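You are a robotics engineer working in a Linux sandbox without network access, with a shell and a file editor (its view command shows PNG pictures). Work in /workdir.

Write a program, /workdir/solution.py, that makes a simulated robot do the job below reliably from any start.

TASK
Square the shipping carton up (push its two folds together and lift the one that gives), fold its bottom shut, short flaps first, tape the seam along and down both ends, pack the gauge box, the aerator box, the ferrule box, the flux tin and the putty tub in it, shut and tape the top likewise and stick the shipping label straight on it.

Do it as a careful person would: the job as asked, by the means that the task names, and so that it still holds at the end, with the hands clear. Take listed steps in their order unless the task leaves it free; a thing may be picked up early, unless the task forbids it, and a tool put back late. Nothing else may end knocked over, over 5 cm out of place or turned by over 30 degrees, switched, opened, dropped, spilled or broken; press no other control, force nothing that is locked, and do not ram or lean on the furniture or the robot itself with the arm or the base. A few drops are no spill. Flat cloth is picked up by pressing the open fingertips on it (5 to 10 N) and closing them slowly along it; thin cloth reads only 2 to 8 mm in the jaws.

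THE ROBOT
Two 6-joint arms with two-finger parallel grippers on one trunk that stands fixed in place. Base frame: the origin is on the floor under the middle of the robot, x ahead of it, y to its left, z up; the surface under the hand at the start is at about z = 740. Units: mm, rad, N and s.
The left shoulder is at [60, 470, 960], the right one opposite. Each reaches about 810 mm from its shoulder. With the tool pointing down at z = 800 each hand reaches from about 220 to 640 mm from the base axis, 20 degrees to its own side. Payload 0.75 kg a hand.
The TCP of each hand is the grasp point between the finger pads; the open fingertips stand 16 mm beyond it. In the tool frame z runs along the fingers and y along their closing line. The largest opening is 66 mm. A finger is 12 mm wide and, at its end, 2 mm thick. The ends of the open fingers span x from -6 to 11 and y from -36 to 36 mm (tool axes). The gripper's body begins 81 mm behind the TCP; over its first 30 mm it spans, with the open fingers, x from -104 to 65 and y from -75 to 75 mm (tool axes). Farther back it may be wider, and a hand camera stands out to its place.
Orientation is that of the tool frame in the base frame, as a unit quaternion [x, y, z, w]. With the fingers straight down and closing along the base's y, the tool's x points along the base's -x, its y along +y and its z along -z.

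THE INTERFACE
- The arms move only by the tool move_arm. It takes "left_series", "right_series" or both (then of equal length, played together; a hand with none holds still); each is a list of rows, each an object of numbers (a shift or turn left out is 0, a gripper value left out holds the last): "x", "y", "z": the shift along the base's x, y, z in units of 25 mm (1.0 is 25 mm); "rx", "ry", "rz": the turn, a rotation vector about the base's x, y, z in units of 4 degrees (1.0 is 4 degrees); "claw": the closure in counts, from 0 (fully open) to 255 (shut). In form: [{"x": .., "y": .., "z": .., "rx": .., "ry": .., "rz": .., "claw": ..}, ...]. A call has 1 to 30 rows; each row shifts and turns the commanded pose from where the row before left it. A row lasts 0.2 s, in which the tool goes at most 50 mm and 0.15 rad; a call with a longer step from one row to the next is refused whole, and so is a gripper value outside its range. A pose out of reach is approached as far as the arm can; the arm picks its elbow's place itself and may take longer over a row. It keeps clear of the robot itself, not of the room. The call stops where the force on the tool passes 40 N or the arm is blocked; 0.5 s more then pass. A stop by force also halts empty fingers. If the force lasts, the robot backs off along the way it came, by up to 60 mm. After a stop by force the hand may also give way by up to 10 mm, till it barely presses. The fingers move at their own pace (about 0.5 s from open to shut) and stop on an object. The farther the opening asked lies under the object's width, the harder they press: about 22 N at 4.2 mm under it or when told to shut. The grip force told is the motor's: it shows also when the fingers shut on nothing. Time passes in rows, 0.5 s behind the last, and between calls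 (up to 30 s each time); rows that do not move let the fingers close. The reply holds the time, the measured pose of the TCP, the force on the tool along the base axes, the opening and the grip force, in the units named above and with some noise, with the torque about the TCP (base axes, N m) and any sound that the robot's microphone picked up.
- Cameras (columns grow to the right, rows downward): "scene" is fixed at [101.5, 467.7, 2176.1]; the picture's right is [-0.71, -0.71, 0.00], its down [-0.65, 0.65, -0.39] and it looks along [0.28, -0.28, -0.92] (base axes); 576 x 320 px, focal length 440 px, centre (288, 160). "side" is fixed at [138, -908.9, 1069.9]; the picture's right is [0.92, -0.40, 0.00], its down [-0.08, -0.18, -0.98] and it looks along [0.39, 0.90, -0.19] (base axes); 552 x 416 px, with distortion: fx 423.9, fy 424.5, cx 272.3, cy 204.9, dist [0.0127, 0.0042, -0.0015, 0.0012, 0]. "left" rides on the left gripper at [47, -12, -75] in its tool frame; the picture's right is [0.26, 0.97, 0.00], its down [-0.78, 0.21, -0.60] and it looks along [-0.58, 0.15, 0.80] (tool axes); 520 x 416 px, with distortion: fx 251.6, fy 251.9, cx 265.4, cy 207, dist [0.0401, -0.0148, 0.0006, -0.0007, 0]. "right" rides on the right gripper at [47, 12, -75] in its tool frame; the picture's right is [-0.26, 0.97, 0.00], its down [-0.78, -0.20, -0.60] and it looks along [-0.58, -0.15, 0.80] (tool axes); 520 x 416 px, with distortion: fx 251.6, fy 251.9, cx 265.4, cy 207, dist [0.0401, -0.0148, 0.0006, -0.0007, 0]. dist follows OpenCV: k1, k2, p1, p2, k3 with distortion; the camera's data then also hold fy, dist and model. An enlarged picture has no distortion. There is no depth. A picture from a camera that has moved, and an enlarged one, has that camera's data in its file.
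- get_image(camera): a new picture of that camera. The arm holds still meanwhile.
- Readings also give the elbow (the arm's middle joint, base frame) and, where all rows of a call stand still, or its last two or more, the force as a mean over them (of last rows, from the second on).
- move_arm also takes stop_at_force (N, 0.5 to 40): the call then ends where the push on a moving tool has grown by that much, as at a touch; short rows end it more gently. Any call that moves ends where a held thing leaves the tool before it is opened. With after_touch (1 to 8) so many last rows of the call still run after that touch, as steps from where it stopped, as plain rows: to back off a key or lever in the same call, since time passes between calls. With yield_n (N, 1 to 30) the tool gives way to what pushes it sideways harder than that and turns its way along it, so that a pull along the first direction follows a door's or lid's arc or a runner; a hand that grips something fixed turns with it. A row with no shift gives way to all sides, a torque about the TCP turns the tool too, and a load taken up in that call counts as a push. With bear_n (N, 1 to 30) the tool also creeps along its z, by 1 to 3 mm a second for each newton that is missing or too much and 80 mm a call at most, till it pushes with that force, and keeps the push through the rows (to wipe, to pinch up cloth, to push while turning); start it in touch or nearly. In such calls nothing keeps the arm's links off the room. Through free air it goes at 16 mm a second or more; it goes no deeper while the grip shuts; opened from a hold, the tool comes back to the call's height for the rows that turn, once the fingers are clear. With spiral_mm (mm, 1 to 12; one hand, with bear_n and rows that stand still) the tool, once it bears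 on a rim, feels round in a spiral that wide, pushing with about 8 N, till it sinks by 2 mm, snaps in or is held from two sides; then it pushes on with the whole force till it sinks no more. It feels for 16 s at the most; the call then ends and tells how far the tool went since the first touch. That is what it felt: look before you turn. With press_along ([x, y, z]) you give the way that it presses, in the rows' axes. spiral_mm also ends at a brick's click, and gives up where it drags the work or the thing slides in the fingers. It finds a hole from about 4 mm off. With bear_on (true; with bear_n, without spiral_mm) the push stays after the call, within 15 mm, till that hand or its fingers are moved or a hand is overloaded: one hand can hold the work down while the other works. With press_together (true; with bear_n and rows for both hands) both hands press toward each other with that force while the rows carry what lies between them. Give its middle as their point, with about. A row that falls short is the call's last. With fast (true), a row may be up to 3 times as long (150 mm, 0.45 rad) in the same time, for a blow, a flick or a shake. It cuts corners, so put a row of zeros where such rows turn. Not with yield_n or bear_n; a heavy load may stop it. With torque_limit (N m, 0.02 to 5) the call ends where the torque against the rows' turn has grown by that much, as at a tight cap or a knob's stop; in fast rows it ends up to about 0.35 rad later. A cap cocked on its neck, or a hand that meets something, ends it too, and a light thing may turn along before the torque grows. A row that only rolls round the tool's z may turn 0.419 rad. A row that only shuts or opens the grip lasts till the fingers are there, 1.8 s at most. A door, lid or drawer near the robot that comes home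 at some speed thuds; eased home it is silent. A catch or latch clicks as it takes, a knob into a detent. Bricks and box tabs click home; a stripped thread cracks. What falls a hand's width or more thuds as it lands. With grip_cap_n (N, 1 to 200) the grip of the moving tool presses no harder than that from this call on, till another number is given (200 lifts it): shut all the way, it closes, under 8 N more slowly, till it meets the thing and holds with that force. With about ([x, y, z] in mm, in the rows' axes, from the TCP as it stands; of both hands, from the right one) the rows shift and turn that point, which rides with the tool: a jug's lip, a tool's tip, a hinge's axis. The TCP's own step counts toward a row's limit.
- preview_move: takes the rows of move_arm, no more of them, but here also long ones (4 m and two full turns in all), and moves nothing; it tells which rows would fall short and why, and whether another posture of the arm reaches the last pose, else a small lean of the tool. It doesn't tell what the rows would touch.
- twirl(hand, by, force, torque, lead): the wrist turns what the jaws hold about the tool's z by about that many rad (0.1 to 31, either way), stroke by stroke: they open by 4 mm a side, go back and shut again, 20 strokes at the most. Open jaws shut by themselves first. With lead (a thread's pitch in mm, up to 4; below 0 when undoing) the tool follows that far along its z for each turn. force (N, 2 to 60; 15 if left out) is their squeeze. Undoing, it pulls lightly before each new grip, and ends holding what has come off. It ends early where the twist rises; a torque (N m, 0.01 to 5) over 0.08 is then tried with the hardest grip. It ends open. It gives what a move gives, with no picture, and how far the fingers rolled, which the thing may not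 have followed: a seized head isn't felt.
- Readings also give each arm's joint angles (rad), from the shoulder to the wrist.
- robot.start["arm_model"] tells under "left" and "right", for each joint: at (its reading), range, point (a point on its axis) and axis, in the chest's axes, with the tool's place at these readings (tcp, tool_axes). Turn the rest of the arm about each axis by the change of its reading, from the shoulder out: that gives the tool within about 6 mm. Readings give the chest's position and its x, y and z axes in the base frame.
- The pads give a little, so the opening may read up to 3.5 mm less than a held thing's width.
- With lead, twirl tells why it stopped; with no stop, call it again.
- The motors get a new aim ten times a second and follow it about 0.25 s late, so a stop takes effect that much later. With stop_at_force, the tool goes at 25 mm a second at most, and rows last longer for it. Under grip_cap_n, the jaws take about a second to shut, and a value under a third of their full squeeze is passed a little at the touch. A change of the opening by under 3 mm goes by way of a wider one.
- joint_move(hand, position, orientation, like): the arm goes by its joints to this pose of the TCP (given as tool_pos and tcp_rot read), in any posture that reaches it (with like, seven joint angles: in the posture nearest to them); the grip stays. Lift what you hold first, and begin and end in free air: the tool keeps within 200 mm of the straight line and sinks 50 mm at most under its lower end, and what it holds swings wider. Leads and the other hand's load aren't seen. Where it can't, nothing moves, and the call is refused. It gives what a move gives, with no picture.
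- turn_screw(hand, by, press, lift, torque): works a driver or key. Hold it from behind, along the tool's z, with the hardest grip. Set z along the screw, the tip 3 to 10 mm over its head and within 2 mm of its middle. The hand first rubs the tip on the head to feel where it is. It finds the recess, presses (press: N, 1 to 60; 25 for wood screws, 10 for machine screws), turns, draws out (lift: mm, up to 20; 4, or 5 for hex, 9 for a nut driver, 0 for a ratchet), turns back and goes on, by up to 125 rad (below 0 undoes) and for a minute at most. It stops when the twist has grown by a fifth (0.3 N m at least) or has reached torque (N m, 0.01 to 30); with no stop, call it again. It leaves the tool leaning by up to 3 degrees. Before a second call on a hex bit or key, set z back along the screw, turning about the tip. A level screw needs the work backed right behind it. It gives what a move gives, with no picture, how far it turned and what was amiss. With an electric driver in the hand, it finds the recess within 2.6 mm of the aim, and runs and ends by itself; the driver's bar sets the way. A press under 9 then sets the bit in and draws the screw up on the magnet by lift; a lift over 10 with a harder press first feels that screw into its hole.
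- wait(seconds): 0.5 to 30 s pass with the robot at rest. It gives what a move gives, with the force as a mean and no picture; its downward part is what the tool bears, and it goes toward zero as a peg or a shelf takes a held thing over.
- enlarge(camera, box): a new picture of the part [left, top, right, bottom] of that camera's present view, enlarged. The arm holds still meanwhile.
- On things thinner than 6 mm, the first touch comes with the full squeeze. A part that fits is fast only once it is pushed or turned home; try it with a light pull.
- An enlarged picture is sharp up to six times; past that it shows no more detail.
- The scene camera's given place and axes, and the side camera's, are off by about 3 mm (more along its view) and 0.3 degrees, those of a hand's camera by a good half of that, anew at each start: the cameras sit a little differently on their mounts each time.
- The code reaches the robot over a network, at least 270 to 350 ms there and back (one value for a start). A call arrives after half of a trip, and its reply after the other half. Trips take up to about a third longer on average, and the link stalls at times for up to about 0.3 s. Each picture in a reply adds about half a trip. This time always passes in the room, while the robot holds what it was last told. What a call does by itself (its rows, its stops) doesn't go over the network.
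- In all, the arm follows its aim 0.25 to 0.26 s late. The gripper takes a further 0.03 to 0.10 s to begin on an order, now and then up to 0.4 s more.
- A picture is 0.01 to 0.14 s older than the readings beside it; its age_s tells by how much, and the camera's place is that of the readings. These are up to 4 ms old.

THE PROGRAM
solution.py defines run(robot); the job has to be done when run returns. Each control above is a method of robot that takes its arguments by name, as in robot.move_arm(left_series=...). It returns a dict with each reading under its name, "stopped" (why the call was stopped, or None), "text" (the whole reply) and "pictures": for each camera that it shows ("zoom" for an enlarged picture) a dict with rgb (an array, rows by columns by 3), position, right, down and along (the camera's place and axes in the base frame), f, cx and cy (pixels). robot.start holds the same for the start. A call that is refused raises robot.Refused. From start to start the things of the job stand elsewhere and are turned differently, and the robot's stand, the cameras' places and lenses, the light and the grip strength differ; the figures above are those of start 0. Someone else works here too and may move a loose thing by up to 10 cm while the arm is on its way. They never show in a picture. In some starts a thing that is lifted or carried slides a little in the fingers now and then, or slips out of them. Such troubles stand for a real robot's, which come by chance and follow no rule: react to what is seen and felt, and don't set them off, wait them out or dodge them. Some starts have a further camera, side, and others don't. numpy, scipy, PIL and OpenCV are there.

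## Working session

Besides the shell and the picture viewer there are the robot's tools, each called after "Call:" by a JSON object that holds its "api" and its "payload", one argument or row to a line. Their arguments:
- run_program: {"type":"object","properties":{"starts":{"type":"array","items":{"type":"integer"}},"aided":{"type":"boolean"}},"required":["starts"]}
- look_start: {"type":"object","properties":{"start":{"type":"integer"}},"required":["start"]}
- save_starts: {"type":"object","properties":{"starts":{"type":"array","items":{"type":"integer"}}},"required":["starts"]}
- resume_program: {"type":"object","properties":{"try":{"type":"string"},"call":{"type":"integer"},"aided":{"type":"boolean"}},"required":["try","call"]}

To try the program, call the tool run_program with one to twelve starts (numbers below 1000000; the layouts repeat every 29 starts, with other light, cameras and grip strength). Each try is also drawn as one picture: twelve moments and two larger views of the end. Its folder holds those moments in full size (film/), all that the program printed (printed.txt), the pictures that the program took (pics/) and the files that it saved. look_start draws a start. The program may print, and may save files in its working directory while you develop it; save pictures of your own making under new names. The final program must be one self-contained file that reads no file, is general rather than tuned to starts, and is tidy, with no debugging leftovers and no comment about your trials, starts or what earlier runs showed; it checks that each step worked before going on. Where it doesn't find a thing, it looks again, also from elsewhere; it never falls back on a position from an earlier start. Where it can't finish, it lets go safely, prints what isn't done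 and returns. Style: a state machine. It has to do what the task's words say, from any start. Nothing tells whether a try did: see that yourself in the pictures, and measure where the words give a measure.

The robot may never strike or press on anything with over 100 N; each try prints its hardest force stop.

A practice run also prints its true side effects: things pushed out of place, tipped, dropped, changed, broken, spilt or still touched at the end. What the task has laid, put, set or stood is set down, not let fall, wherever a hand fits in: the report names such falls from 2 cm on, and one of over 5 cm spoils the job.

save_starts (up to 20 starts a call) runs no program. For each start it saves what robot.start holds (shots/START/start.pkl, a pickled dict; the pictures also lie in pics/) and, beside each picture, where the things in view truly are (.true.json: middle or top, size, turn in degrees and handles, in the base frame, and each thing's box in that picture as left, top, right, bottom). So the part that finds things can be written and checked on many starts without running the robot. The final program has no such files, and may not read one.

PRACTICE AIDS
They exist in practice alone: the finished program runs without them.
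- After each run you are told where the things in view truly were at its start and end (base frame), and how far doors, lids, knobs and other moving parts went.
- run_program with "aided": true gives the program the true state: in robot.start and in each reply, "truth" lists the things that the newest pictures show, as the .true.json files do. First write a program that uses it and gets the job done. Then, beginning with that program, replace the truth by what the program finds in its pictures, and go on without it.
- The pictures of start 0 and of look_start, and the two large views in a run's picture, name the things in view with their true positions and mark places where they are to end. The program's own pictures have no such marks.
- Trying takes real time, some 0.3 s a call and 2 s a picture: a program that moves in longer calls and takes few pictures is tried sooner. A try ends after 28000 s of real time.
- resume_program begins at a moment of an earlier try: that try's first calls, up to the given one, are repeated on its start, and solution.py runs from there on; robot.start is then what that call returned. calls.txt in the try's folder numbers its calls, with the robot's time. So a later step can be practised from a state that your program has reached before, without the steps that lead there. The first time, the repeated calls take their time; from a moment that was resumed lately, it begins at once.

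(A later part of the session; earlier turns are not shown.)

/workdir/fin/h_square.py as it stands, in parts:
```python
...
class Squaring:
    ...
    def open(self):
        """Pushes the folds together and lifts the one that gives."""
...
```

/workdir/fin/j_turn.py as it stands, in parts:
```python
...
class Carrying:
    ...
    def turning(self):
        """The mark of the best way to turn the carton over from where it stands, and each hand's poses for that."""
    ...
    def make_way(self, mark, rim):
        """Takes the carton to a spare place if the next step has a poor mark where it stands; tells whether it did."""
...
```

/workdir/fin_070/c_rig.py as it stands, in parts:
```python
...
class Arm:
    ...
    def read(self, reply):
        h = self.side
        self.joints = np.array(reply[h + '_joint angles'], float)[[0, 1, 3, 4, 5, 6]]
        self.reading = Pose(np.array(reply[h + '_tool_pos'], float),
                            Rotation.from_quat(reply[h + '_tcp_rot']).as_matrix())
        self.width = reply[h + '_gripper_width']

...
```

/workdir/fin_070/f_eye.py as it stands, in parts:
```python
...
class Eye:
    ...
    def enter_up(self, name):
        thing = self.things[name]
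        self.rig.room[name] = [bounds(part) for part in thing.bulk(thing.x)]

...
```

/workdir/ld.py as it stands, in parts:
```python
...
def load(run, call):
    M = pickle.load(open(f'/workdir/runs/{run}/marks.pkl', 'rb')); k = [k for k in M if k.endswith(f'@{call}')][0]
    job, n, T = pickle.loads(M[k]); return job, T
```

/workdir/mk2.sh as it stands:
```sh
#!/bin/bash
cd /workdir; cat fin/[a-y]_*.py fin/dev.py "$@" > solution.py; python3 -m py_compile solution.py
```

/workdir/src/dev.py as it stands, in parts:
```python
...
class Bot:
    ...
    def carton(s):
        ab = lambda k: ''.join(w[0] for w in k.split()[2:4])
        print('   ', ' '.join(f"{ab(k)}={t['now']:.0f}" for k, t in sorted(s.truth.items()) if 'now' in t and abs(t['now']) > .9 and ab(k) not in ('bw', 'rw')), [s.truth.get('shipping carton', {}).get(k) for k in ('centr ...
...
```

```bash
cd /workdir && cat fin/j_turn.py
```

```text
# ---------------------------------------------------------------- turning the carton over and carrying it

# Where the carton is taken when the arms have no good way at it where it stands.
SPARE_PLACES = (Frame(vec(378, -55, TABLE), -21), Frame(vec(378, -20, TABLE), -18), PACKING_PLACE)


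class Carrying:
    """Holds the carton between the open fingertips of both hands, pressed on its long walls."""

    WALL = SIDE + BOARD / 2
    DIPS = (32, 22)   # of the fingers while they carry it

    def __init__(self, rig, eye):
        self.rig, self.eye, self.carton = rig, eye, eye.things['carton']

    def turning(self):
        """The mark of the best way to turn the carton over from where it stands, and each hand's poses for that."""
        at = self.carton.frame(RIM_ON_FLAPS - LONG_WALL / 2 - 15)
        goal = Frame(level(PACKING_PLACE.origin, RIM_ON_BOTTOM - LONG_WALL / 2 + 15), PACKING_PLACE.yaw)

        def pose(h, k, slant, way, roll, force=9, out=0, up=0):
            frame = at.toward(goal, k)
            turn, dip, off = rot(frame.v, way * 180 * k), (slant if k < 0.5 else 35) * cos(180 * k), SIGN[h] * frame.v
            R = aim(-off * cos(dip) - turn @ Z * sin(dip), y=roll * turn @ frame.u)
            corner = 2.5 + 8.5 * np.clip(-4 * R[:, 0] @ off, -1, 1)
            point = frame.at(0, SIGN[h] * (self.WALL + out), up + 80 * max(0, sin(180 * k)) ** 0.5)
            return touch(point, R, (corner, 0, 16), -force * off, OPEN)

        def plan(h, *how):
            return ([pose(h, 0, *how, 0, 38, 120), pose(h, 0, *how, 0, 28, 20), pose(h, 0, *how, 0, 12), pose(h, 0, *how, 0),
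                     pose(h, 0, *how), pose(h, 0, *how, up=30)] + [pose(h, k / 12, *how) for k in range(1, 12)]
                    + [pose(h, 1, *how, up=25), pose(h, 1, *how), pose(h, 1, *how, 0, 10), pose(h, 1, *how, 0, 40, 40),
                       pose(h, 1, *how, 0, 60, 170)])

        ways = [self.rig.pair({h: [plan(h, slant, way, roll) for roll in (1, -1)] for h in SIDES}, ('carton',))
                for slant in (35, 26) for way in (1, -1)]
        best = lambda entries: max(entries, key=lambda entry: entry[0])
        return best(ways[:2]) if best(ways[:2])[0] > 0.08 else best(ways)

    def turn_over(self):
        rig, plans = self.rig, self.turning()[1]
        part = lambda i, k: {h: plans[h][i:k] for h in SIDES}
        for h in SIDES:
            rig.enter(h, plans[h])
        self.eye.confirm()
        rig.move(part(1, 3))
        rig.settle(*SIDES)
        rig.move(part(3, 5), step=5, still=1)
        rig.see_through(part(5, -4), step=15, turn=5)
        rig.see_through(part(-4, -3), step=5, still=1)
        self.carton.become(standing_carton(RIM_ON_BOTTOM), (*PACKING_PLACE.origin[:2], PACKING_PLACE.yaw, 90, 0, 0, 0, 0),
                           (20, 20, 6, 2, 4, 4, 4, 4))
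        self.eye.enter_up('carton')
        rig.move(part(-3, None), step=15)

    def carry(self, goal, height):
        """Takes the standing carton to a place; long flaps that hang outward are pushed up first."""
        rig, at = self.rig, self.carton.frame(height)
        splayed = self.carton.x[6:].min() < -35
        way_in = ((0, 0, 100, 150), (0, 0, 90, 62)) if splayed else ((0, 0, 50, 150), (0, 0, 50, 80))

        def poses(h, along, dip, steps):
            def pose(k, force=0, out=0, up=0):
                frame = at.toward(Frame(level(goal.origin, height), goal.yaw), k)
                off = SIGN[h] * frame.v
                return touch(frame.at(along, SIGN[h] * (self.WALL + out), up), lean(-off, dip), (-6, 0, 16), -force * off, OPEN)
            return [pose(*step) for step in steps]

        def plans(h, along):
            return [poses(h, along, dip, (*way_in, (0,), (1,), (1, 0, 60, 150))) for dip in self.DIPS]

        def both(*steps):
            return {h: poses(h, along, dips[h], steps) for h in SIDES}

        along = max((0, -35, -70), key=lambda k: min(rig.pair({h: plans(h, k) for h in SIDES})[0], 0.01))
        dips = {h: self.DIPS[rig.enter(h, *plans(h, along), bias=0.08)] for h in SIDES}
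        self.eye.confirm()
        if splayed:
            rig.move(both(way_in[1]))
            rig.move(both((0, 0, 45, 70), (0, 3, 20, 90), (0, 6, -4, 100)), step=10, still=5)
            self.carton.x[6:] = -15
        rig.move(both((0, 0, 50, 80), (0, 0, 30, 10), (0, 0, 12)), step=15)
        rig.settle(*SIDES, rounds=1)
        rig.move(both((0,), (0, 11)), step=5, still=1)
        rig.see_through(both((0, 11, 0, 10), (1, 11, 0, 10), (1, 11, 0, -3)), step=12, turn=4, still=1)
        self.carton.x[:3] = *goal.origin[:2], goal.yaw
        self.eye.enter_up('carton')
        rig.move(both((1, 0, 10), (1, 0, 55, 40), (1, 0, 60, 150)), step=15)

    def make_way(self, mark, rim):
        """Takes the carton to a spare place if the next step has a poor mark where it stands; tells whether it did."""
        here = self.carton.frame()

        def worth(at):
            self.carton.x[:3] = *at.origin[:2], at.yaw
            self.eye.enter_up('carton')
            return min(mark(self.carton.frame(rim + BOARD / 2)), 0.08) + 0.04 * (at is here)

        best = here if worth(here) > 0.08 else max((*SPARE_PLACES, here), key=worth)
        if best.apart(here) > 12:
            self.carry(best, rim - 40)
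        return best.apart(here) > 12
```

```bash
cd /workdir && cat fin/a_base.py fin/c_rig.py
```

```text
import copy
import functools
import itertools
import math
import re
from collections import Counter, namedtuple

import cv2
import numpy as np
from scipy.spatial.transform import Rotation

# ---------------------------------------------------------------- geometry (mm, degrees, N)

TABLE = 740.0
SIDES = LEFT, RIGHT = 'left', 'right'
SIGN, OTHER = {LEFT: 1.0, RIGHT: -1.0}, {LEFT: RIGHT, RIGHT: LEFT}
X, Y, Z = np.eye(3)
ZERO = np.zeros(3)
TIP = 16.0 * Z
CUBE = np.array(list(itertools.product((-1.0, 1.0), repeat=3)))

# Where a hand is to be, the force it is to push with there, and its opening (None: as it is).
Pose = namedtuple('Pose', 'p R push gap', defaults=(ZERO, None))
Box = namedtuple('Box', 'centre R half')


class Trouble(Exception):
    """A step did not go as planned."""


def vec(*a):
    return np.array(a, float)


def norm(v):
    return float(np.linalg.norm(v))


def unit(v):
    return np.asarray(v, float) / norm(v)


def sin(deg):
    return math.sin(math.radians(deg))


def cos(deg):
    return math.cos(math.radians(deg))


def heading(deg):
    return vec(cos(deg), sin(deg), 0)


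def bearing(v):
    return math.degrees(math.atan2(v[1], v[0]))


def wrap(deg, period=360):
    return (deg + period / 2) % period - period / 2


def level(p, z):
    return vec(p[0], p[1], z)


def spin(w):
    """The rotation by the vector w (rad)."""
    return cv2.Rodrigues(np.asarray(w, float))[0]


def rot(axis, deg):
    return spin(unit(axis) * math.radians(deg))


def turn_between(A, B):
    """The rotation vector (rad) that takes A to B."""
    return Rotation.from_matrix(B @ A.T).as_rotvec()


def angle(A, B):
    return math.degrees(math.acos(np.clip((np.trace(B @ A.T) - 1) / 2, -1, 1)))


def aim(z, y=None, x=None):
    """The tool's orientation with the fingers along z and the closing line near y, or its x near x."""
    z = unit(z)
    x = unit(np.cross(np.cross(z, x) if y is None else y, z))
    return np.column_stack([x, np.cross(z, x), z])


def lean(way, dip):
    """Fingers pointing along a level direction and down by dip, closing level, the camera below."""
    return aim(way * cos(dip) - Z * sin(dip), x=-way * sin(dip) - Z * cos(dip))


def touch(point, R, tip=TIP, push=ZERO, gap=None):
    """The pose that brings a point of the tool to a point of the room."""
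    return Pose(point - R @ np.asarray(tip, float), R, push, gap)


def shifted(pose, by):
    return Pose(pose.p + by, pose.R, ZERO, pose.gap)


def blend(a, b, t, point=ZERO):
    """The pose at t on the way from a to b, on which the given point of the tool goes straight."""
    R = spin(turn_between(a.R, b.R) * t) @ a.R
    p = (a.p + a.R @ point) * (1 - t) + (b.p + b.R @ point) * t - R @ point
    return Pose(p, R, a.push * (1 - t) + b.push * t, b.gap)


def upright(centre, yaw, size):
    return Box(np.asarray(centre, float), rot(Z, yaw), np.asarray(size, float) / 2)


def corners(box):
    return box.centre + (CUBE * box.half) @ box.R.T


def bounds(points):
    """The box round a symmetric set of points."""
    centre = points.mean(0)
    R = np.linalg.svd(points - centre, full_matrices=False)[2].T
    return Box(centre, R, np.abs((points - centre) @ R).max(0))


def distance(points, box):
    """Signed distance of points from a box."""
    q = np.abs((points - box.centre) @ box.R) - box.half
    return np.linalg.norm(np.maximum(q, 0), axis=-1) + np.minimum(q.max(-1), 0)


# ---------------------------------------------------------------- moving the arms

LAG = np.radians([0.3, 0.6, 0.5, 0.22, 0.18, 0.28])   # by which friction keeps each joint behind its aim
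STIFFNESS = vec(70, 220, 220, 35, 65, 12) * 1000      # N mm / rad
SAG = (3.6, 4.0, 5.0)                                 # weight of upper arm, forearm and hand that the motors leave
OPEN = 66.0


class Arm:
    """One arm: what it reads, how far that is off, and what it was last told."""

    def __init__(self, side, reply):
        self.side = side
        self.error = np.zeros(9)   # of the joints' readings (degrees) and of the shoulder's place
        self.let_go()
        self.read(reply)
        self.restart(sag=1)
        self.lapsed = False

    def let_go(self):
        self.point, self.weight, self.held = TIP, 0.0, ()

    def read(self, reply):
        h = self.side
        self.joints = np.array(reply[h + '_joint angles'], float)[[0, 1, 3, 4, 5, 6]]
        self.reading = Pose(np.array(reply[h + '_tool_pos'], float),
                            Rotation.from_quat(reply[h + '_tcp_rot']).as_matrix())
        self.width = reply[h + '_gripper_width']

    def correct(self, pose, joints, error=None):
        """The true pose of something that rides on the hand, from the pose read for it."""
        error = self.error if error is None else error
        p0, R0 = forward(self.side, joints)[:2]
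        p1, R1 = forward(self.side, joints + np.radians(error[:6]))[:2]
        D = R1 @ R0.T
        return Pose(p1 + error[6:] + D @ (pose.p - p0), D @ pose.R)

    def recalibrate(self, error):
        self.q = self.q + np.radians(error - self.error)[:6]
        self.error = error
        self.goal = self.pose_in(self.q)

    def pose_in(self, q):
        p, R = forward(self.side, q)[:2]
        return Pose(p + self.error[6:], R)

    def pose(self):
        return self.correct(self.reading, self.joints)

    def miss(self):
        """From where the tool's working point is to where it should be."""
        now = self.pose()
        return self.goal.p - now.p + (self.goal.R - now.R) @ self.point

    def laden(self):
        return bool(self.held or self.weight)

    def restart(self, keep_aim=False, sag=0.7, push=ZERO):
        """Reckons the commanded pose from where the arm has sagged to; the next call puts the arm back on its aim."""
        self.lapsed, self.play, self.q = True, np.zeros(6), self.joints + np.radians(self.error[:6])
        if not keep_aim:
            self.goal, self.trim = self.pose(), np.zeros(3)
        self.told = blend(self.reading, self.command(self.pose()._replace(push=push)), sag)
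        if not self.laden():
            self.gap = self.width

    def reckon(self):
        """A free hand that rests far from its aim shows that a stop has left the commanded pose elsewhere than thought."""
        now = self.pose()
        self.told = Pose(self.told.p + now.p - self.goal.p, now.R @ self.goal.R.T @ self.told.R)

    def balls(self, q=None):
        return arm_balls(self.side, self.q if q is None else q, self.gap, self.held)

    def command(self, pose):
        """The pose to ask for so that the soft arm gets to this one and pushes as wanted."""
        q = posture_near(self.side, Pose(pose.p + self.trim - self.error[6:], pose.R), self.q)
        self.play = np.clip(self.play + (q - self.q) / math.radians(0.4), -1, 1)
        self.q = q
        p, R, axes, joints = forward(self.side, q)
        torque = np.cross(axes, p + R @ self.point - joints) @ pose.push
        loads = [((joints[1] + joints[2]) / 2, SAG[0], 2), ((joints[2] + joints[3]) / 2, SAG[1], 3),
                 (joints[3] + 90 * R[:, 2], SAG[2], 6), (p + R @ self.point / 2, self.weight, 6)]
        for centre, weight, n in loads:
            torque[:n] += np.cross(axes[:n], centre - joints[:n])[:, 2] * weight
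        return Pose(*forward(self.side, q - np.radians(self.error[:6]) + LAG * self.play + torque / STIFFNESS)[:2])

    def row(self, pose):
        """The next row of move_arm on the way to a pose."""
        want = self.command(pose)
        shift, turn = want.p - self.told.p, turn_between(self.told.R, want.R)
        shift *= min(1, 49 / (norm(shift) + 1e-9))
        turn *= min(1, 0.148 / (norm(turn) + 1e-9))
        self.told, self.goal, self.lapsed = Pose(self.told.p + shift, spin(turn) @ self.told.R), pose, False
        steps = zip(('x', 'y', 'z', 'rx', 'ry', 'rz'), [*shift / 25, *np.degrees(turn) / 4])
        row = {name: float(step) for name, step in steps if abs(step) > 1e-6}
        if pose.gap is not None and abs(pose.gap - self.gap) > 3:
            row['claw'], self.gap = claw(pose.gap), pose.gap
        return row


def claw(gap):
    return round(255 * (1 - min(max(gap, 0), OPEN) / OPEN))


class Rig:
    """Both arms and the cameras; `room` holds the boxes that free moves keep away from."""

    def __init__(self, robot):
        self.robot = robot
        self.arm = {h: Arm(h, robot.start) for h in SIDES}
        self.room = {'trunk': [TRUNK], 'table': [upright((600, 0, TABLE - 200), 0, (800, 1500, 400))]}
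        self.heard = []

    def call(self, name, **arguments):
        reply = getattr(self.robot, name)(**arguments)
        for arm in self.arm.values():
            if arm.side + '_tool_pos' in reply:
                arm.read(reply)
        self.heard += [line[7:] for line in reply['text'].split('\n') if line.startswith('heard')]
        return reply

    def play(self, series, patience=4):
        """Plays a pose a row, and goes on after harmless stops; says why it was cut short, if it was."""
        while True:
            count = len(next(iter(series.values())))
            if not count:
                return None
            moving = set(series)
            series = {**{h: [arm.goal] * count for h, arm in self.arm.items() if arm.lapsed}, **series}
            reply = self.call('move_arm', **{h + '_series': list(map(self.arm[h].row, series[h][:30])) for h in series})
            why = reply['stopped'] or next((line for line in reply['text'].split('\n') if 'out of reach' in line), None)
            done = 30
            if why:
                blamed = [h for h in SIDES if h + ' hand' in why] or SIDES
                short = re.search(r'short by ([\d.]+) mm', why)
                harmless = (float(short[1]) < 25 if short else 'left the tool' in why
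                            and not any(self.arm[h].laden() for h in blamed))
                for h in SIDES if reply['stopped'] else series:
                    arm, keep_aim = self.arm[h], harmless and patience > 0 or h not in (*moving, *blamed)
                    if reply['stopped']:
                        arm.restart(keep_aim)
                    else:
                        arm.restart(keep_aim, 1, arm.goal.push if keep_aim else ZERO)
                if not harmless or patience == 0:
                    return why
                done, patience = min(int(re.search(r'row (\d+)', why)[1]), count - 1) or 1, patience - 1
            series = {h: series[h][done:] for h in moving}

    def move(self, paths, step=35, turn=7, still=0, must=True, patience=4):
        """Leads each hand through its poses, the two in step, by at most step mm and turn degrees a row."""
        paths = {h: [path] if isinstance(path, Pose) else path for h, path in paths.items()}
        series = {h: [self.arm[h].goal._replace(gap=self.arm[h].gap)] for h in paths}
        for i in range(max(map(len, paths.values()))):
            legs = {h: (series[h][-1], path[min(i, len(path) - 1)]) for h, path in paths.items()}
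            n = max(1, *(math.ceil(max((norm(b.p - a.p) + 1.5 * norm(b.push - a.push)) / step, angle(a.R, b.R) / turn))
                         for a, b in legs.values()))
            for h, (a, b) in legs.items():
                change = 0 if b.gap is None else b.gap - a.gap
                stages = max(1, int(abs(change) / 5))
                series[h] += [blend(a, b, k / n, self.arm[h].point)._replace(gap=a.gap + change * (k * stages // n) / stages)
                              for k in range(1, n + 1)]
        why = self.play({h: poses[1:] + poses[-1:] * still for h, poses in series.items()}, patience)
        if why and must:
            raise Trouble('a move was cut short: ' + why[:90])
        return not why

    def go(self, h, *poses, **pace):
        return self.move({h: list(poses)}, **pace)

    def shift(self, h, by, **pace):
        return self.go(h, shifted(self.arm[h].goal, by), **pace)

    def settle(self, *hands, rounds=2):
        """Takes out what the free hands are still off their aim, but for the part that is likely to be friction."""
        for limit in [2] + [4] * (rounds - 1) + [7]:
            off = {h: (self.arm[h].miss(), self.arm[h].trim) for h in hands if norm(self.arm[h].miss()) > limit}
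            if not off:
                return
            for h, (miss, _) in off.items():
                self.nudge(h, miss - 0.35 * np.clip(miss, -4, 4))
            self.move({h: self.arm[h].goal for h in off}, still=1)
            for h, (miss, trim) in off.items():
                if norm(self.arm[h].miss()) > max(8, 0.8 * norm(miss)):   # it has met something
                    self.arm[h].trim, hands = trim, [k for k in hands if k != h]

    def nudge(self, h, by):
        trim = self.arm[h].trim + by
        self.arm[h].trim = trim * min(1, 30 / (norm(trim) + 1e-9))

    def follow(self, paths, limit=math.inf, **pace):
        """Like move, but makes up after each pose for what the work has held the hands back by, up to a limit."""
        before = {h: self.arm[h].trim for h in paths}
        for i in range(max(map(len, paths.values()))):
            poses = {h: path[min(i, len(path) - 1)] for h, path in paths.items()}
            if not self.move(poses, must=False, **pace):
                self.move(poses, **pace)
            for h in paths:
                if norm(self.arm[h].miss()) > limit:
                    raise Trouble(f'something holds the {h} hand back')
                self.nudge(h, 0.6 * self.arm[h].miss())
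        for h in paths:
            self.arm[h].trim = before[h]

    def see_through(self, paths, **pace):
        """Like move, for a load that must not be left in mid-air: after a stop it goes on from the nearest pose."""
        for _ in range(3):
            if self.move(paths, must=False, **pace):
                return
            h = next(iter(paths))
            now = self.arm[h].goal
            i = np.argmin([norm(pose.p - now.p) + 2 * angle(pose.R, now.R) for pose in paths[h]])
            paths = {h: path[min(i + 1, len(path) - 1):] for h, path in paths.items()}

    def back_off(self):
        """Takes the pressure off and draws the hands away; only a thing that one hand holds stays in it."""
        ways = {}
        for h, arm in self.arm.items():
            arm.goal, arm.trim, arm.lapsed = arm.pose(), np.zeros(3), True
            if not arm.held:
                arm.let_go()
            if clearance(arm.balls(), self.obstacles(('trunk',))) < 40:
                back = ZERO if arm.held else -45 * arm.goal.R[:, 2]
                ways[h] = [shifted(arm.goal, back), shifted(arm.goal, back + 70 * Z + 20 * unit(shoulder(h) - arm.goal.p))]
        pinching = {h: min(arm.width + 25, OPEN) for h, arm in self.arm.items() if not arm.held and 1.5 < arm.width < 30}
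        if pinching:
            self.grip(pinching)
        if ways:
            self.move(ways, step=15, must=False)

    def grip(self, gaps):
        """Opens or shuts resting hands; a gap of zero grips hard."""
        for h in gaps:
            self.arm[h].gap = math.inf
        self.play({h: [self.arm[h].goal._replace(gap=gap)] * 3 for h, gap in gaps.items()})

    def holds(self, h, width, leeway=6):
        return max(width - leeway, 1) < self.arm[h].width < min(width + leeway, OPEN - 3)

    def clasp(self, h, width, leeway=6):
        """Shuts a hand; tells whether something of that width is in it."""
        self.grip({h: 0})
        return self.holds(h, width, leeway)

    def wait(self, seconds):
        self.call('wait', seconds=seconds)

    def obstacles(self, but=()):
        return [box for name, boxes in self.room.items() if name not in but for box in boxes]

    def rate(self, h, poses, but=None, squeeze=0):
        """The best posture to begin the poses in, and a mark for them that is above zero if they can be done."""
        best = None
        for q in postures(h, poses[0]):
            way = trace(h, poses, q)
            mark = min(ease(way), 0.3)
            if but is not None and mark > 0:
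                gap = OPEN if poses[0].gap is None else poses[0].gap
                balls = np.vstack([arm_balls(h, k, gap, self.arm[h].held) for k in way])
                mark = min(mark, (clearance(balls, self.obstacles(but)) + squeeze) / 60)
            mark *= 1 - (0.03 * np.abs(q - self.arm[h].q).sum() + 0.4 * (q[4] < 0)) * np.sign(mark)
            if best is None or mark > best[0]:
                best = mark, q
        return best

    def pair(self, plans, but=None):
        """The mark of the worse-off arm, and each arm's best among its plans."""
        best = {h: max(((self.rate(h, plan, but)[0], plan) for plan in plans[h]), key=lambda entry: entry[0]) for h in SIDES}
        return min(best[h][0] for h in SIDES), {h: best[h][1] for h in SIDES}

    def enter(self, h, *plans, but=None, bias=0.0):
        """Goes through free air to the first pose of the best plan, and tells which that is."""
        marks = [self.rate(h, plan, but) for plan in plans]
        i = max(range(len(plans)), key=lambda k: marks[k][0] - bias * k)
        if marks[i][0] < -0.08:
            raise Trouble(f'the {h} arm has no good way to do the next move')
        self.travel(h, marks[i][1], plans[i][0].gap)
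        return i

    def routes(self, h, q):
        """Lists of postures from the present one to q, the shorter ones first."""
        def raised(k, by):
            p, R = forward(h, k)[:2]
            inward = unit(level(shoulder(h) - p, 0))
            for back in (0, 40, 80, 120):
                high = posture_near(h, Pose(p + by * Z + back * inward, R), k)
                if high[2] > 0.5 and np.abs(high - k).max() < 1.2 and (np.clip(high, Q_MIN, Q_MAX) == high).all():
                    return high
            return k - vec(0, by / 450, 0, 0, 0, 0)

        now = self.arm[h].q
        yield [now, q]
        for a, b in sorted(itertools.product((0, 70, 150, 250), repeat=2), key=sum)[1:]:
            yield [now, raised(now, a), raised(q, b), q]
        for a, yaw in itertools.product((70, 150), ((now[0] + q[0]) / 2, 0.2)):
            start, end = raised(now, a), raised(q, a)
            yield [now, start, vec(yaw, -0.6, 1.9, *start[3:]), vec(yaw, -0.6, 1.9, *end[3:]), end, q]

    def travel(self, h, q, gap=None):
        """Takes the arm to a posture by a way that keeps clear of the room and of the other arm."""
        arm, other, boxes = self.arm[h], self.arm[OTHER[h]].balls(), self.obstacles()
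        ends = [clearance(arm.balls(k), boxes, other) for k in (arm.q, q)]
        best = None
        for route in self.routes(h, q):
            way = [k for a, b in zip(route, route[1:]) for k in between(a, b)]
            room = [clearance(arm.balls(k), boxes, other) - min(25, ends[0] + 4 * i, ends[1] + 4 * (len(way) - 1 - i))
                    for i, k in enumerate(way)]
            if best is None or min(room, default=0) > best[0]:
                best = min(room, default=0), way
            if best[0] > -3:
                break
        if best[0] < -20:
            raise Trouble(f'no free way for the {h} arm')
        arm.trim = np.zeros(3)
        for bent_up, way in itertools.groupby(best[1] or [q], key=lambda k: k[4] > 0):
            way = list(way)
            if bent_up != (arm.q[4] > 0):
                self.jump(h, way[0])
            if (not self.go(h, *map(arm.pose_in, way), step=48, turn=8.4, must=False, patience=0)
                    or np.abs(arm.joints - way[-1]).max() > 0.5):
                self.jump(h, way[-1])
        if norm(arm.miss()) > 8:
            arm.reckon()
        if gap is not None and abs(gap - arm.gap) > 3:
            self.grip({h: gap})

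    def jump(self, h, q):
        """Lets the robot itself find the way to a posture."""
        arm = self.arm[h]
        arm.q, pose = q, arm.pose_in(q)
        want = arm.command(pose)
        try:
            reply = self.call('joint_move', hand=h, position=want.p.tolist(), like=np.insert(q, 2, 0).tolist(),
                              orientation=Rotation.from_matrix(want.R).as_quat().tolist())
        except self.robot.Refused as refusal:
            arm.q = arm.joints + np.radians(arm.error[:6])
            raise Trouble(f'the {h} arm cannot get there: {refusal}')
        arm.told, arm.goal, arm.lapsed = want, pose, False
        if reply['stopped']:
            for each in self.arm.values():
                each.restart(each is not arm)
            raise Trouble('a move was cut short: ' + reply['stopped'][:90])
```

```bash
cd /workdir && cat fin/k_tape.py fin/l_label.py; cat fin/dev.py exp/full.py ld.py
```

```text
# ---------------------------------------------------------------- taping

class Taping:
    """The right hand runs the gun up one end, along the seam and down the other; the left holds the carton."""

    DIP, GRIP = 48, vec(40, 0, -2)                     # the fingers' slant to the handle, and their place on it
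    AXES = aim(X * cos(DIP) - Z * sin(DIP), x=X).T     # the gun's axes in the tool's, as it is gripped

    def __init__(self, rig, eye):
        self.rig, self.eye, self.arm = rig, eye, rig.arm[RIGHT]
        self.home = None      # where the gun lay
        self.in_hand = None   # its axes in the tool's

    def grasps(self, gun, along):
        """Ways down to the handle and up again; some are curved or a little askew, to spare the wrist."""
        R = aim(gun.u * cos(self.DIP) - Z * sin(self.DIP), x=gun.u)
        grasps = [Pose(gun.at(along, 0, -2), rot(Z, askew) @ R, ZERO, OPEN) for askew in (0, 7, -7)]
        return [[shifted(grasp, 180 * Z + aside * gun.v), shifted(grasp, 75 * Z + 0.4 * aside * gun.v),
                 shifted(grasp, 45 * Z), grasp] for grasp in grasps for aside in (0, -40, 40, -80, 80)]

    def take(self):
        rig, thing = self.rig, self.eye.things['gun']
        for _ in range(4):
            gun = self.eye.find('gun')
            plans = self.grasps(Frame(level(gun.origin, GUN_LEVEL), gun.yaw), self.GRIP[0])
            i = rig.enter(RIGHT, *plans, but=('gun', 'table', 'trunk'), bias=0.01)
            rig.go(RIGHT, plans[i][1], step=20, still=2)
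            if self.eye.glance('gun', RIGHT, 25) and thing.frame().apart(gun) < 25:
                break
        else:
            raise Trouble('the tape gun does not keep its place')
        seen = thing.frame(GUN_LEVEL)
        self.home = self.home or seen
        high, low, over, grasp = self.grasps(seen, self.GRIP[0])[i]
        rig.go(RIGHT, over, step=15)
        rig.settle(RIGHT)
        rig.go(RIGHT, grasp, step=10)
        rig.settle(RIGHT)
        if not rig.clasp(RIGHT, 22):
            rig.grip({RIGHT: OPEN})
            rig.go(RIGHT, over, high)
            raise Trouble('the fingers missed the handle of the tape gun')
        rig.room.pop('gun', None)
        self.arm.weight, self.arm.held, self.in_hand = 2.5, (np.array([[100, 0, 100, 60]]),), np.eye(3)
        rig.go(RIGHT, *[pose._replace(gap=None) for pose in (over, low, high)], step=15, still=3)
        self.measure()

    def has_gun(self):
        if self.in_hand is not None and not 15 < self.arm.width < 42:
            self.in_hand = None
            self.arm.let_go()
        return self.in_hand is not None

    def measure(self):
        """Finds how the gun sits in the fingers."""
        if not self.has_gun():
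            raise Trouble('the tape gun has left the fingers')
        self.arm.point, self.in_hand = self.eye.held_gun(self.AXES, self.GRIP)
        self.arm.held = (np.column_stack([self.arm.point + GUN_BALLS[:, :3] @ self.in_hand.T, GUN_BALLS[:, 3]]),)

    def put_back(self):
        rig = self.rig
        self.measure()
        along = float((-self.arm.point @ self.in_hand + ROLLER)[0])
        plans = [[pose._replace(gap=None) for pose in plan] for plan in self.grasps(self.home, along)]
        self.arm.point = TIP
        high, low, over, grasp = plans[rig.enter(RIGHT, *plans, but=('table', 'trunk'), bias=0.01)]
        rig.go(RIGHT, low, over, step=15)
        rig.settle(RIGHT)
        self.arm.weight = 0.0
        rig.go(RIGHT, shifted(grasp, 1 * Z), step=6, still=1)
        rig.grip({RIGHT: OPEN})
        self.arm.let_go()
        self.in_hand, self.eye.things['gun'].x[:] = None, (*self.home.origin[:2], self.home.yaw)
        self.eye.enter_up('gun')
        rig.go(RIGHT, over, low, high, step=20)

    def roller(self, top, s, z, slant, along=0.0, down=0.0):
        """The pose with the roller s along the stroke and z over the carton's top, pushing as given."""
        drooping = self.AXES @ rot(Y, 7)
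        point, axes = (drooping @ (ROLLER - self.GRIP), drooping) if self.in_hand is None else (self.arm.point, self.in_hand)
        nose = rot(top.v, slant) @ -Z
        R = np.column_stack([nose, np.cross(-top.v, nose), -top.v]) @ axes.T
        return touch(top.at(-s, 0, z), R, point, -along * top.u - down * Z)

    def course(self, top):
        """The stroke in outline."""
        return [self.roller(top, *k) for k in ((-165, 50, -25), (-165, -30, -15), (-150, -44, -3),
                                               (-116, 12, -17), (146, 10, -50), (132, -42, -58))]

    def mark(self, top):
        return self.rig.rate(RIGHT, self.course(top))[0]

    def roll(self, top, steps):
        """Goes through the steps and makes up after each for what the roller is off along the free axes."""
        for free, *step in steps:
            self.rig.go(RIGHT, self.roller(top, *step), step=5, turn=3)
            miss = rot(Z, -top.yaw) @ self.arm.miss()
            self.rig.nudge(RIGHT, 0.7 * rot(Z, top.yaw) @ (miss * [axis in free for axis in 'uvz']))

    def holds(self, top):
        """The left hand on both flaps at the seam's end, on its way from there, and on the far flap's edge."""
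        seam = touch(top.at(-85, 0), lean(top.u, 45), (9, 0, 16), -14 * Z, OPEN)
        aside = touch(top.at(-15, 66), lean(heading(top.yaw - 55), 50) @ rot(Z, -90), TIP, -16 * Z, 0)
        return seam, [shifted(seam, 30 * Z), shifted(aside, 45 * Z - 30 * top.u), shifted(aside, 20 * Z)], aside

    def hold(self, top):
        rig = self.rig
        seam, between, aside = self.holds(top)
        rig.enter(LEFT, [shifted(seam, 100 * Z), seam, *between, aside])
        self.eye.confirm()
        rig.go(LEFT, shifted(seam, 70 * Z))
        rig.settle(LEFT)
        rig.go(LEFT, shifted(seam, 27 * Z)._replace(push=-4 * Z), seam, step=8, still=1)

    def stroke(self, top, closer):
        """closer: how much farther in than usual the roller is to feel for the end walls."""
        rig = self.rig
        rig.enter(RIGHT, self.course(top))
        self.measure()
        rig.go(RIGHT, *self.course(top)[1:3], step=15)
        rig.settle(RIGHT, rounds=3)
        self.roll(top, [('vz', closer - 128, -43, -3, 4)])
        wall = min(closer - 128 + max(self.arm.miss() @ top.u, 0), -108)   # where the roller has met it, or beyond
        self.roll(top, [('vz', wall, -40, -3, 3.5), ('vz', wall, -28, -5, 3.5), ('vz', wall, -10, -9, 3.5),
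                        ('v', wall - 5, 6, -14, 3), ('v', max(wall, -121), 15, -16, 2, 0.5), ('v', -104, 13, -17, 2, 4),
                        ('uv', -80, 12, -18, 2, 7), ('uv', -50, 12, -20, 2, 7), ('uv', -25, 12, -22, 2, 7)])
        _, between, aside = self.holds(top)
        rig.go(LEFT, *between, step=15)
        rig.settle(LEFT)
        rig.go(LEFT, aside, step=8, still=1)
        self.roll(top, [('uv', 20, 12, -28, 2, 7), ('uv', 65, 12, -34, 2, 7), ('uv', 105, 12, -40, 2, 7),
                        ('uv', 130, 12, -45, 2, 7), ('v', 146, 3, -52, 1, 4), ('v', 132, -3, -58, -3, 3),
                        ('v', 131 - closer, -18, -58, -4, 3), ('v', 131 - closer, -32, -58, -4, 3)])
        self.roll(top, [('uvz', 175, -45, -50), ('uvz', 190, 0, -45)])
        rig.go(RIGHT, self.roller(top, 150, 70, -30), step=15)
        rig.go(RIGHT, shifted(self.roller(top, 60, 90, -30), -120 * top.v))
        rig.go(LEFT, shifted(aside, 40 * Z), shifted(aside, 120 * Z + 80 * top.v), step=20)

    def covered(self, picture, start, way, across, length):
        """For every 2 mm along a line of the carton, whether its colour is not that of the card beside it."""
        points = start + np.arange(1, length, 2)[:, None, None] * way + vec(-52, -42, -8, 8, 42, 52)[:, None] * across
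        pixels = picture.pixel(points)
        colour = np.stack([picture.sample(picture.saturation, pixels) / 0.1, picture.sample(picture.hue, pixels) / 3.7], -1)
        return np.linalg.norm(colour[:, 2:4] - np.median(colour[:, [0, 1, 4, 5]], (0, 1)), axis=-1).min(1) > 1

    def inspect(self, top):
        """The share of the seam that is taped, and how much of the first 40 mm down each end that a hand has a view of."""
        picture = self.eye.look(SCENE, self.eye.things['carton'].points(), 30)
        share, ends = self.covered(picture, top.at(6 - LONG / 2, 0), top.u, top.v, LONG - 12).mean(), []
        for h, end in ((LEFT, -1), (RIGHT, 1)):
            edge = top.at(end * (LONG / 2 + BOARD), 0, -BOARD)
            picture = self.eye.peer(h, edge - 30 * Z, end * top.u)
            if picture:
                ends.append(2 * self.covered(picture, edge, -Z, top.v, 40).sum())
            self.eye.rest(h)
        return share, ends


# ---------------------------------------------------------------- the label

class Labelling:
    """The right hand takes the label by its free end, lays it on the near flap and rubs it down."""

    ACROSS = -40   # from the seam to the label's middle

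    def __init__(self, rig, eye):
        self.rig, self.eye, self.arm = rig, eye, rig.arm[RIGHT]
        self.roll = None

    def hand(self, frame, dip, roll):
        return lean(frame.u, dip) @ rot(Z, roll)

    def picks(self, label, roll):
        pinch = touch(label.at(-37, 0, 2), self.hand(label, 33, roll), gap=40)
        return [shifted(pinch, 70 * Z - 70 * label.u), shifted(pinch, 4 * Z - 35 * label.u), pinch,
                shifted(pinch, 15 * Z - 10 * label.u), shifted(pinch, 100 * Z - 100 * label.u)]

    def lays(self, top, roll):
        R = self.hand(top, 30, roll)
        arc = [touch(top.at(55 - 89 * cos(a), self.ACROSS, 89 * sin(a)), R) for a in (55, 45, 35, 25, 15, 6)]
        return [shifted(arc[0], 50 * Z), shifted(arc[0], 20 * Z), *arc]

    def mark(self, top, *rolls):
        """How well the hand can take the label, past the carton, and lay it."""
        label, others = self.eye.things['label'].frame(TABLE + FEEDER[2]), set(self.rig.room) - {'carton'}
        return max(min(self.rig.rate(RIGHT, self.picks(label, k), ('label',) if rolls else others)[0],
                       self.rig.rate(RIGHT, self.lays(top, k))[0]) for k in rolls or (90, -90))

    def take(self, top):
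        rig, thing = self.rig, self.eye.things['label']
        for _ in range(4):
            self.eye.find('label')
            label = thing.frame(TABLE + FEEDER[2])
            self.roll = max((90, -90), key=lambda roll: self.mark(top, roll))
            rig.enter(RIGHT, self.picks(label, self.roll))
            rig.settle(RIGHT, rounds=1)
            rig.wait(0.5)
            if self.eye.glance('label', RIGHT, 25) and thing.frame(label.origin[2]).apart(label) < 25:
                break
        else:
            raise Trouble('the label does not keep its place')
        _, before, pinch, up, away = self.picks(thing.frame(label.origin[2]), self.roll)
        rig.go(RIGHT, before, step=15)
        rig.settle(RIGHT)
        rig.go(RIGHT, pinch, step=8)
        rig.settle(RIGHT)
        rig.grip({RIGHT: 0})
        self.arm.held = (np.array([[0, 0, 40, 45], [0, 0, 85, 45]]),)
        rig.go(RIGHT, up._replace(gap=None), step=4, must=False)
        rig.go(RIGHT, away._replace(gap=None), step=10, must=False)
        if self.eye.glance('label', SCENE, 20):
            self.arm.let_go()
            raise Trouble('the label has stayed on its feeder')

    def put_back(self):
        _, before, pinch, up, away = self.picks(self.eye.things['label'].frame(TABLE + FEEDER[2]), self.roll)
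        self.rig.enter(RIGHT, [shifted(pinch, 90 * Z)._replace(gap=None)])
        self.rig.go(RIGHT, shifted(pinch, 4 * Z)._replace(gap=None), step=8)
        self.arm.let_go()
        self.rig.go(RIGHT, pinch, before, away, step=8)

    def lay(self, top):
        rig = self.rig
        high, over, *arc = self.lays(top, self.roll)
        rig.enter(RIGHT, [high, over, *arc])
        try:
            self.eye.confirm()
        except Trouble:
            self.eye.rest(RIGHT)
            raise
        rig.go(RIGHT, over, step=15)
        rig.settle(RIGHT, rounds=3)
        rig.follow({RIGHT: arc}, step=5)
        self.arm.let_go()
        rig.go(RIGHT, shifted(arc[-1], 5 * Z)._replace(gap=12), still=2)
        rig.go(RIGHT, shifted(arc[-1], 5 * Z - 40 * top.u), shifted(arc[-1], 60 * Z - 50 * top.u), step=4)

    def rub(self, top):
        """Presses the label down with both fingertips, from the end that was laid first."""
        rig = self.rig
        dab = lambda R, i, up, force=0: touch(top.at(i, self.ACROSS, up), R, (4, 0, 16), -force * Z, 40)
        options = [lean(top.u, 60), lean(top.v, 60)]
        R = options[rig.enter(RIGHT, *([dab(R, 44, 50), dab(R, 44, 0), dab(R, -48, 0)] for R in options), bias=0.1)]
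        rig.go(RIGHT, dab(R, 44, 20), step=15)
        rig.settle(RIGHT, rounds=1)
        for i in (44, 20, -2, -24, -48):
            rig.go(RIGHT, dab(R, i, 14), dab(R, i, 0), dab(R, i, 0, 8), dab(R, i, 0, 8), dab(R, i, 0, 8), dab(R, i, 14), step=6)
        rig.shift(RIGHT, 60 * Z)

    def askew(self, top):
        """By how many degrees the label on the carton is off its seam, or None if it is not seen there."""
        thing = self.eye.things['label']
        thing.become(solid(LABEL, top.origin[2]), (*top.at(0, self.ACROSS)[:2], top.yaw), thing.spread)
        return wrap(thing.x[2] - top.yaw, 90) if self.eye.glance('label', SCENE, 50) else None

# ---------------------------------------------------------------- DEV
import pickle, traceback, sys, types, time
_m = sys.modules['_sol'] = types.ModuleType('_sol')
class Made:
    def __init__(s, name, *a): s.name, s.a = name, a
    def __call__(s, x): return FACT[s.name](*s.a)(x)
FACT = {'standing_carton': standing_carton, 'solid': solid, 'lying_item': lying_item}
def standing_carton(*a): return Made('standing_carton', *a)
def solid(*a): return Made('solid', *a)
def lying_item(*a): return Made('lying_item', *a)
np.set_printoptions(suppress=True, linewidth=200, precision=2)
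TRUTH = {}; COUNT = [0]; MARKS = {}; CAMS = {}
_call = Rig.call
def call(self, name, **k):
    COUNT[0] += 1; r = _call(self, name, **k)
    for t in r.get('truth') or []: TRUTH[t['name']] = t
    if name == 'get_image': CAMS[k['camera']] = r['pictures'][k['camera']]
    s = f"== {COUNT[0]} {name} " + (str(len(next(iter(k.values())))) + ' ' + ''.join(h[0] for h in k) if name == 'move_arm' else k.get('camera', ''))
    if 'left_tool_pos' in r:
        s += f" t{r['t']}"
        for h, a in self.arm.items():
            if h + '_series' in k or k.get('hand') == h: s += f"\n   {h[0]} p{(a.pose().p + a.pose().R @ a.point).round()} miss{a.miss().round()} r{angle(a.pose().R, a.goal.R):.0f} trim{a.trim.round()} F{np.round(r[h + '_contact_force'])} push{a.goal.push.round()} w{a.width} q{a.joints}"
        s += ''.join('\n   !! ' + l[:200] for l in r['text'].split('\n') if l.startswith(('heard', 'stopped')) or 'reach' in l or 'body' in l)
    open('log.txt', 'a').write(s + '\n'); return r
Rig.call = call
def flaps():
    ab = lambda k: ''.join(w[0] for w in k.split()[2:4])
    return ' '.join(f"{ab(k)}={t['now']:.0f}" for k, t in sorted(TRUTH.items()) if 'now' in t and abs(t['now']) > .9 and ab(k) not in ('bw', 'rw')) + ' ' + str([TRUTH.get('shipping carton', {}).get(k) for k in ('centre', 'yaw', 'tilt')])
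def note(*a): open('log.txt', 'a').write('## ' + ' '.join(map(str, a)) + '\n')
def peek(rig, P, w=200, cam='side'):
    if not HAS_SIDE[0]: cam = 'scene'; w = w * .7
    if cam not in CAMS: rig.call('get_image', camera=cam)
    c = CAMS[cam]; H, W = c['rgb'].shape[:2]; d = P - np.array(c['position']); x = c['cx'] + c['f'] * (d @ c['right']) / (d @ c['along']); y = c['cy'] + c['f'] * (d @ c['down']) / (d @ c['along']); hh = w * H / W
    x = min(max(x - w / 2, 0), W - w); y = min(max(y - hh / 2, 0), H - hh); rig.call('enlarge', camera=cam, box=[float(x), float(y), float(x + w), float(y + hh)]); open('log.txt', 'a').write('## ' + flaps() + '\n')
RESUMED = False; HAS_SIDE = [False]
def register():
    for n, c in list(globals().items()):
        if isinstance(c, (type, types.FunctionType)) and c.__name__ == n and c.__module__ in (__name__, Rig.__module__, Pose.__module__, None, 'builtins') and n != 'register': c.__module__ = '_sol'; setattr(_m, n, c)
def mark(name, job):
    rig = job.rig; rig.wait(.5); robot, rig.robot = rig.robot, None
    for p in job.eye.lens.values(): p.rgb = p.rgb[:1, :1]
    MARKS[f'{name}@{COUNT[0]}'] = pickle.dumps((job, COUNT[0], TRUTH)); rig.robot = robot; pickle.dump(MARKS, open('marks.pkl', 'wb')); open('log.txt', 'a').write(f'## MARK {name}@{COUNT[0]}\n')
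def resume(robot):
    import glob, re
    global RESUMED
    if 't' not in robot.start or robot.start['t'] < 1: return Job(robot), 'survey'
    for run, n in re.findall(r'(\S+) (\d+)', open('/workdir/resume.txt').read()):
        f = f'/workdir/runs/{run}/log.txt'; m = re.search(r'wait +t([\d.]+)\n## MARK (\w+@' + n + ')\n', open(f).read())
        job, n, T = pickle.loads(pickle.load(open(f.replace('log.txt', 'marks.pkl'), 'rb'))[m[2]])
        FOUND.append((max(norm(a.reading.p - robot.start[h + '_tool_pos']) for h, a in job.rig.arm.items()) + .05 * abs(float(m[1]) - robot.start['t']), f, m[2], job, n, T))
    off, f, name, job, COUNT[0], T = min(FOUND, key=lambda e: e[0]); TRUTH.update(T); job.rig.robot = robot; RESUMED = True; note('resumed', f[14:-8], name, round(off, 1))
    for a in job.rig.arm.values(): a.read(robot.start); a.lapsed = getattr(a, 'lapsed', False)
    return job, name.split('@')[0]
FOUND = []; TRACE = {}; STATE = ['']
_move = Rig.move
def move(self, paths, *a, **k):
    try: return _move(self, paths, *a, **k)
    finally:
        t = TRACE.get(STATE[0])
        if t and (len(t) < 3 or any(norm(self.arm[h].goal.push) > 0 for h in paths)): peek(self, vec(*t[0]), t[1])
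Rig.move = move
def watch(*states):
    for name in states:
        def step(self, f=getattr(Job, name), name=name):
            HAS_SIDE[0] = 'side' in self.eye.lens; mark(name, self); STATE[0] = name; t0 = time.process_time()
            try: r = f(self)
            except (Trouble, self.rig.robot.Refused) as e: note('TROUBLE', name, e, flaps()); peek(self.rig, level(self.carton.x, 830), 330); raise
            except Exception as e: note('TROUBLE', name, 'CRASH', traceback.format_exc().replace('\n', ' | ')[-600:]); raise Trouble('crash ' + repr(e))
            note(name, '>', r, f'cpu{time.process_time() - t0:.0f}m{__import__("resource").getrusage(0).ru_maxrss >> 10}', time.strftime('%H:%M'), self.carton.x.round().astype(int).tolist(), flaps()); return r
        setattr(Job, name, step)
_spot = Eye.spot
def spot(self, name, picture, reach, anew=False):
    r = _spot(self, name, picture, reach, anew); t = TRUTH.get({'carton': 'shipping carton', 'label': 'shipping label'}.get(name, name), {})
    open('log.txt', 'a').write(f"## spot {name} {r} {self.things[name].x.round(1)} true {t.get('centre')} {t.get('yaw')} {flaps().split('[')[0] if name == 'carton' else ''}\n"); return r
Eye.spot = spot
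_match = Eye.match
_fit = fit
def fit(*a, **k):
    r = _fit(*a, **k); open('log.txt', 'a').write(f"## fit {r.x.round(1)} match {r.match:.2f} seen {r.seen:.2f}\n"); return r
_roll = Taping.roll
def roll(self, top, steps):
    out = []
    for s in steps:
        n = len(self.rig.heard); _roll(self, top, [s]); p = self.arm.pose(); out.append(' '.join(map(str, [*(top.of(p.p + p.R @ self.arm.point) * vec(-1, 1, 1)).round().astype(int), ''.join(w.strip()[0] for w in ','.join(self.rig.heard[n:]).split(',') if w).replace('s', 'SNAP')])))
    note('ROLL', '; '.join(out))
Taping.roll = roll
def told(cls, name):
    def wrapped(self, *a, f=getattr(cls, name), **k):
        r = f(self, *a, **k); note('RESULT', name, r if name != 'held_gun' else (r[0].round(), np.degrees(turn_between(a[0], r[1])).round()), TRUTH.get('shipping label') if name == 'askew' else ''); return r
    setattr(cls, name, wrapped)
told(Taping, 'inspect'); told(Labelling, 'askew'); told(Eye, 'held_gun')
_span = Squaring.span
def span(self):
    r = _span(self); note('SPAN', round(r, 1), self.slant); return r
Squaring.span = span
told(Squaring, 'catch')
register()
watch('survey','calibrate','clear','slide','square','stand','place','fold','take_gun','tape','stow_gun','inspect','turn','splay','pack','carry','take_label','lay_label','rub_label')
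def run(robot):
    job, state = resume(robot)
    job.run(state)
"""load(run, call) -> the job as it was at that mark, with the present code"""
exec(open('/workdir/vl.py').read())
import types
_m = sys.modules['_sol'] = types.ModuleType('_sol')
FACT = {'standing_carton': standing_carton, 'solid': solid, 'lying_item': lying_item}
class Made:
    def __call__(s, x): return FACT[s.name](*s.a)(x)
for n, c in list(globals().items()):
    if isinstance(c, (type, types.FunctionType)): setattr(_m, n, c)
def load(run, call):
    M = pickle.load(open(f'/workdir/runs/{run}/marks.pkl', 'rb')); k = [k for k in M if k.endswith(f'@{call}')][0]
    job, n, T = pickle.loads(M[k]); return job, T
```

```bash
cd /workdir && ./mk2.sh exp/full.py && cat vl.py | head -20 && time timeout 400 python3 dry2.py 14 22 -v | grep -v JUMP
```

```text
import os; os.environ['OMP_NUM_THREADS']='1'; os.environ['OPENBLAS_NUM_THREADS']='1'
import glob as _g
exec(''.join(open(f).read() for f in sorted(_g.glob('/workdir/fin/[a-y]_*.py'))))
import json,glob,pickle,time,sys
from PIL import Image
np.set_printoptions(suppress=True, precision=1, linewidth=220)
def data(path):
    j=json.load(open(path.replace('.png','.json'))); j['rgb']=np.array(Image.open(path).convert('RGB'))
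    if 'dist' in j and any(j['dist']): j['rgb']=cv2.undistort(j['rgb'],np.array([[j['f'],0,j['cx']-.5],[0,j['f'],j['cy']-.5],[0,0,1]]),np.array(j['dist']))
    return j
def truth(s):
    T={}
    for f in glob.glob(f'shots/{s}/pics/000_*.true.json'): T.update({t['name']:t for t in json.load(open(f))['things']})
    return T
def draw(im,pic,parts,k=1,col=(0,255,255)):
    m=fill([(pic.pixel(p)+.5)*k-.5 for p in parts],pic.size*k).astype(np.uint8); im[(m-cv2.erode(m,np.ones((3,3))))>0]=col
def tile(ims,cols,out='m.png'):
    h=max(i.shape[0] for i in ims); w=max(i.shape[1] for i in ims); rows=(len(ims)+cols-1)//cols
    W=np.zeros((rows*h,cols*w,3),np.uint8)
    for k,i in enumerate(ims):
14 t1337 fl[340, 387] ae[340, 303] ga[420, 387] fe[412, 291] site[450, -40, -104] negrtake_label | fold(arms=3) take_gun(r:gun=3) fold2(arms=3) take_label(r:table=-3)
survey0 calibr7 clear7 slide134 slide164 square172 square225 square273 stand273 place307 place342 fold353 take_g486 tape517 stow_g602 inspec626 turn654 splay685 splay725 pack733 pack767 pack802 pack834 pack876 pack909 carry909 carry946 fold958 take_g1045 tape1076 stow_g1162 inspec1185 take_l1212 take_l1242 lay_la1277 rub_la1298
22 t1290 ga[318, 332] fl[398, 332] pu[502, 464] site[465, -10, -90] negrtake_label | fold(arms=3) take_gun(r:gun=3) fold2(arms=3) take_label(r:table=-3)
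survey0 calibr9 clear9 slide91 slide129 square138 square191 square240 stand240 place274 place310 fold321 take_g454 tape485 stow_g570 inspec594 turn622 splay653 splay693 pack700 pack732 pack764 pack796 pack838 pack869 carry869 carry906 fold918 take_g1005 tape1036 stow_g1122 inspec1145 take_l1172 take_l1202 lay_la1234 rub_la1255
real	0m19.169s
user	0m19.096s
sys	0m0.047s
```

```bash
cd /workdir && grep -h "MARK" runs/070_start182/log.txt | tr '\n' ' '; echo; grep -h "MARK take_label" runs/070_start159/log.txt runs/070_start167/log.txt; grep -h "MARK turn" runs/069_start149/log.txt; cat resume.txt
```

```text
## MARK survey@1 ## MARK calibrate@15 ## MARK clear@74 ## MARK slide@136 ## MARK slide@150 ## MARK square@154 ## MARK square@176 ## MARK square@194 ## MARK stand@196 ## MARK place@212 ## MARK place@230 ## MARK fold@234 ## MARK take_gun@299 ## MARK take_gun@314 ## MARK tape@327 ## MARK tape@338 ## MARK tape@349 ## MARK tape@360 ## MARK tape@371 ## MARK tape@382 ## MARK tape@392 ## MARK tape@403 
## MARK take_label@669
## MARK take_label@681
## MARK take_label@718
## MARK take_label@732
## MARK turn@468
## MARK turn@474
## MARK turn@479
## MARK turn@484
## MARK turn@489
## MARK turn@494
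063_start76 129
```

```bash
cd /workdir && cat > t71.py <<'E'
exec(open('ld.py').read())
import time
for run,call,what in (('070_start182',299,'gun'),('070_start159',669,'label'),('070_start167',718,'label'),('069_start149',468,'turn')):
    job,T=load(run,call)
    if what=='gun':
        c=T['shipping carton']; print(c['centre'],c['yaw'], job.carton.x)
        j2,_=load(run,338); job.carton.x[:]=j2.carton.x
    job.eye.enter_up('carton')
    out=[]
    def carry(goal,height,job=job):
        out.append((goal.origin,goal.yaw))
    job.carrying.carry=carry
    mark={'gun':job.taping.mark,'label':job.labelling.mark,'turn':lambda top:job.carrying.turning()[0]}[what]
    def m(top):
        r=mark(top); out.append(round(r,3)); return r
    t=time.process_time(); x=job.carton.x.copy()
    print(run,x,job.carrying.make_way(m,job.rim),out,job.carton.x,round(time.process_time()-t,1))
E
python3 t71.py
```

```text
[321.0, -118.0, 876.0] -45.0 [364.  -60.  -45.3  87.3  80.   85.   54.   54. ]
070_start182 [381.1 -58.1 -45.5  91.6  80.   88.2  54.6  57.4] True [np.float64(-0.183), np.float64(0.266), np.float64(0.263), np.float64(-0.201), np.float64(-0.183), (array([378., -55., 740.]), -21.0)] [381.1 -58.1 -45.5  91.6  80.   88.2  54.6  57.4] 0.0
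070_start159 [396.6 -93.2 -27.2  90.9  90.   88.8  90.   89.5] True [np.float64(-0.332), np.float64(0.121), np.float64(0.19), np.float64(0.243), np.float64(-0.332), (array([378., -55., 740.]), -21.0)] [396.6 -93.2 -27.2  90.9  90.   88.8  90.   89.5] 0.0
070_start167 [399.  -93.6 -26.9  91.5  90.   87.4  85.7  89.9] True [np.float64(-0.193), np.float64(0.222), np.float64(0.249), np.float64(0.243), np.float64(-0.193), (array([378., -55., 740.]), -21.0)] [399.  -93.6 -26.9  91.5  90.   87.4  85.7  89.9] 0.0
069_start149 [391.3 -49.7 -35.   90.   88.3  84.1  90.   88. ] False [np.float64(0.084)] [391.3 -49.7 -35.   90.   88.3  84.1  90.   88. ] 0.1
```

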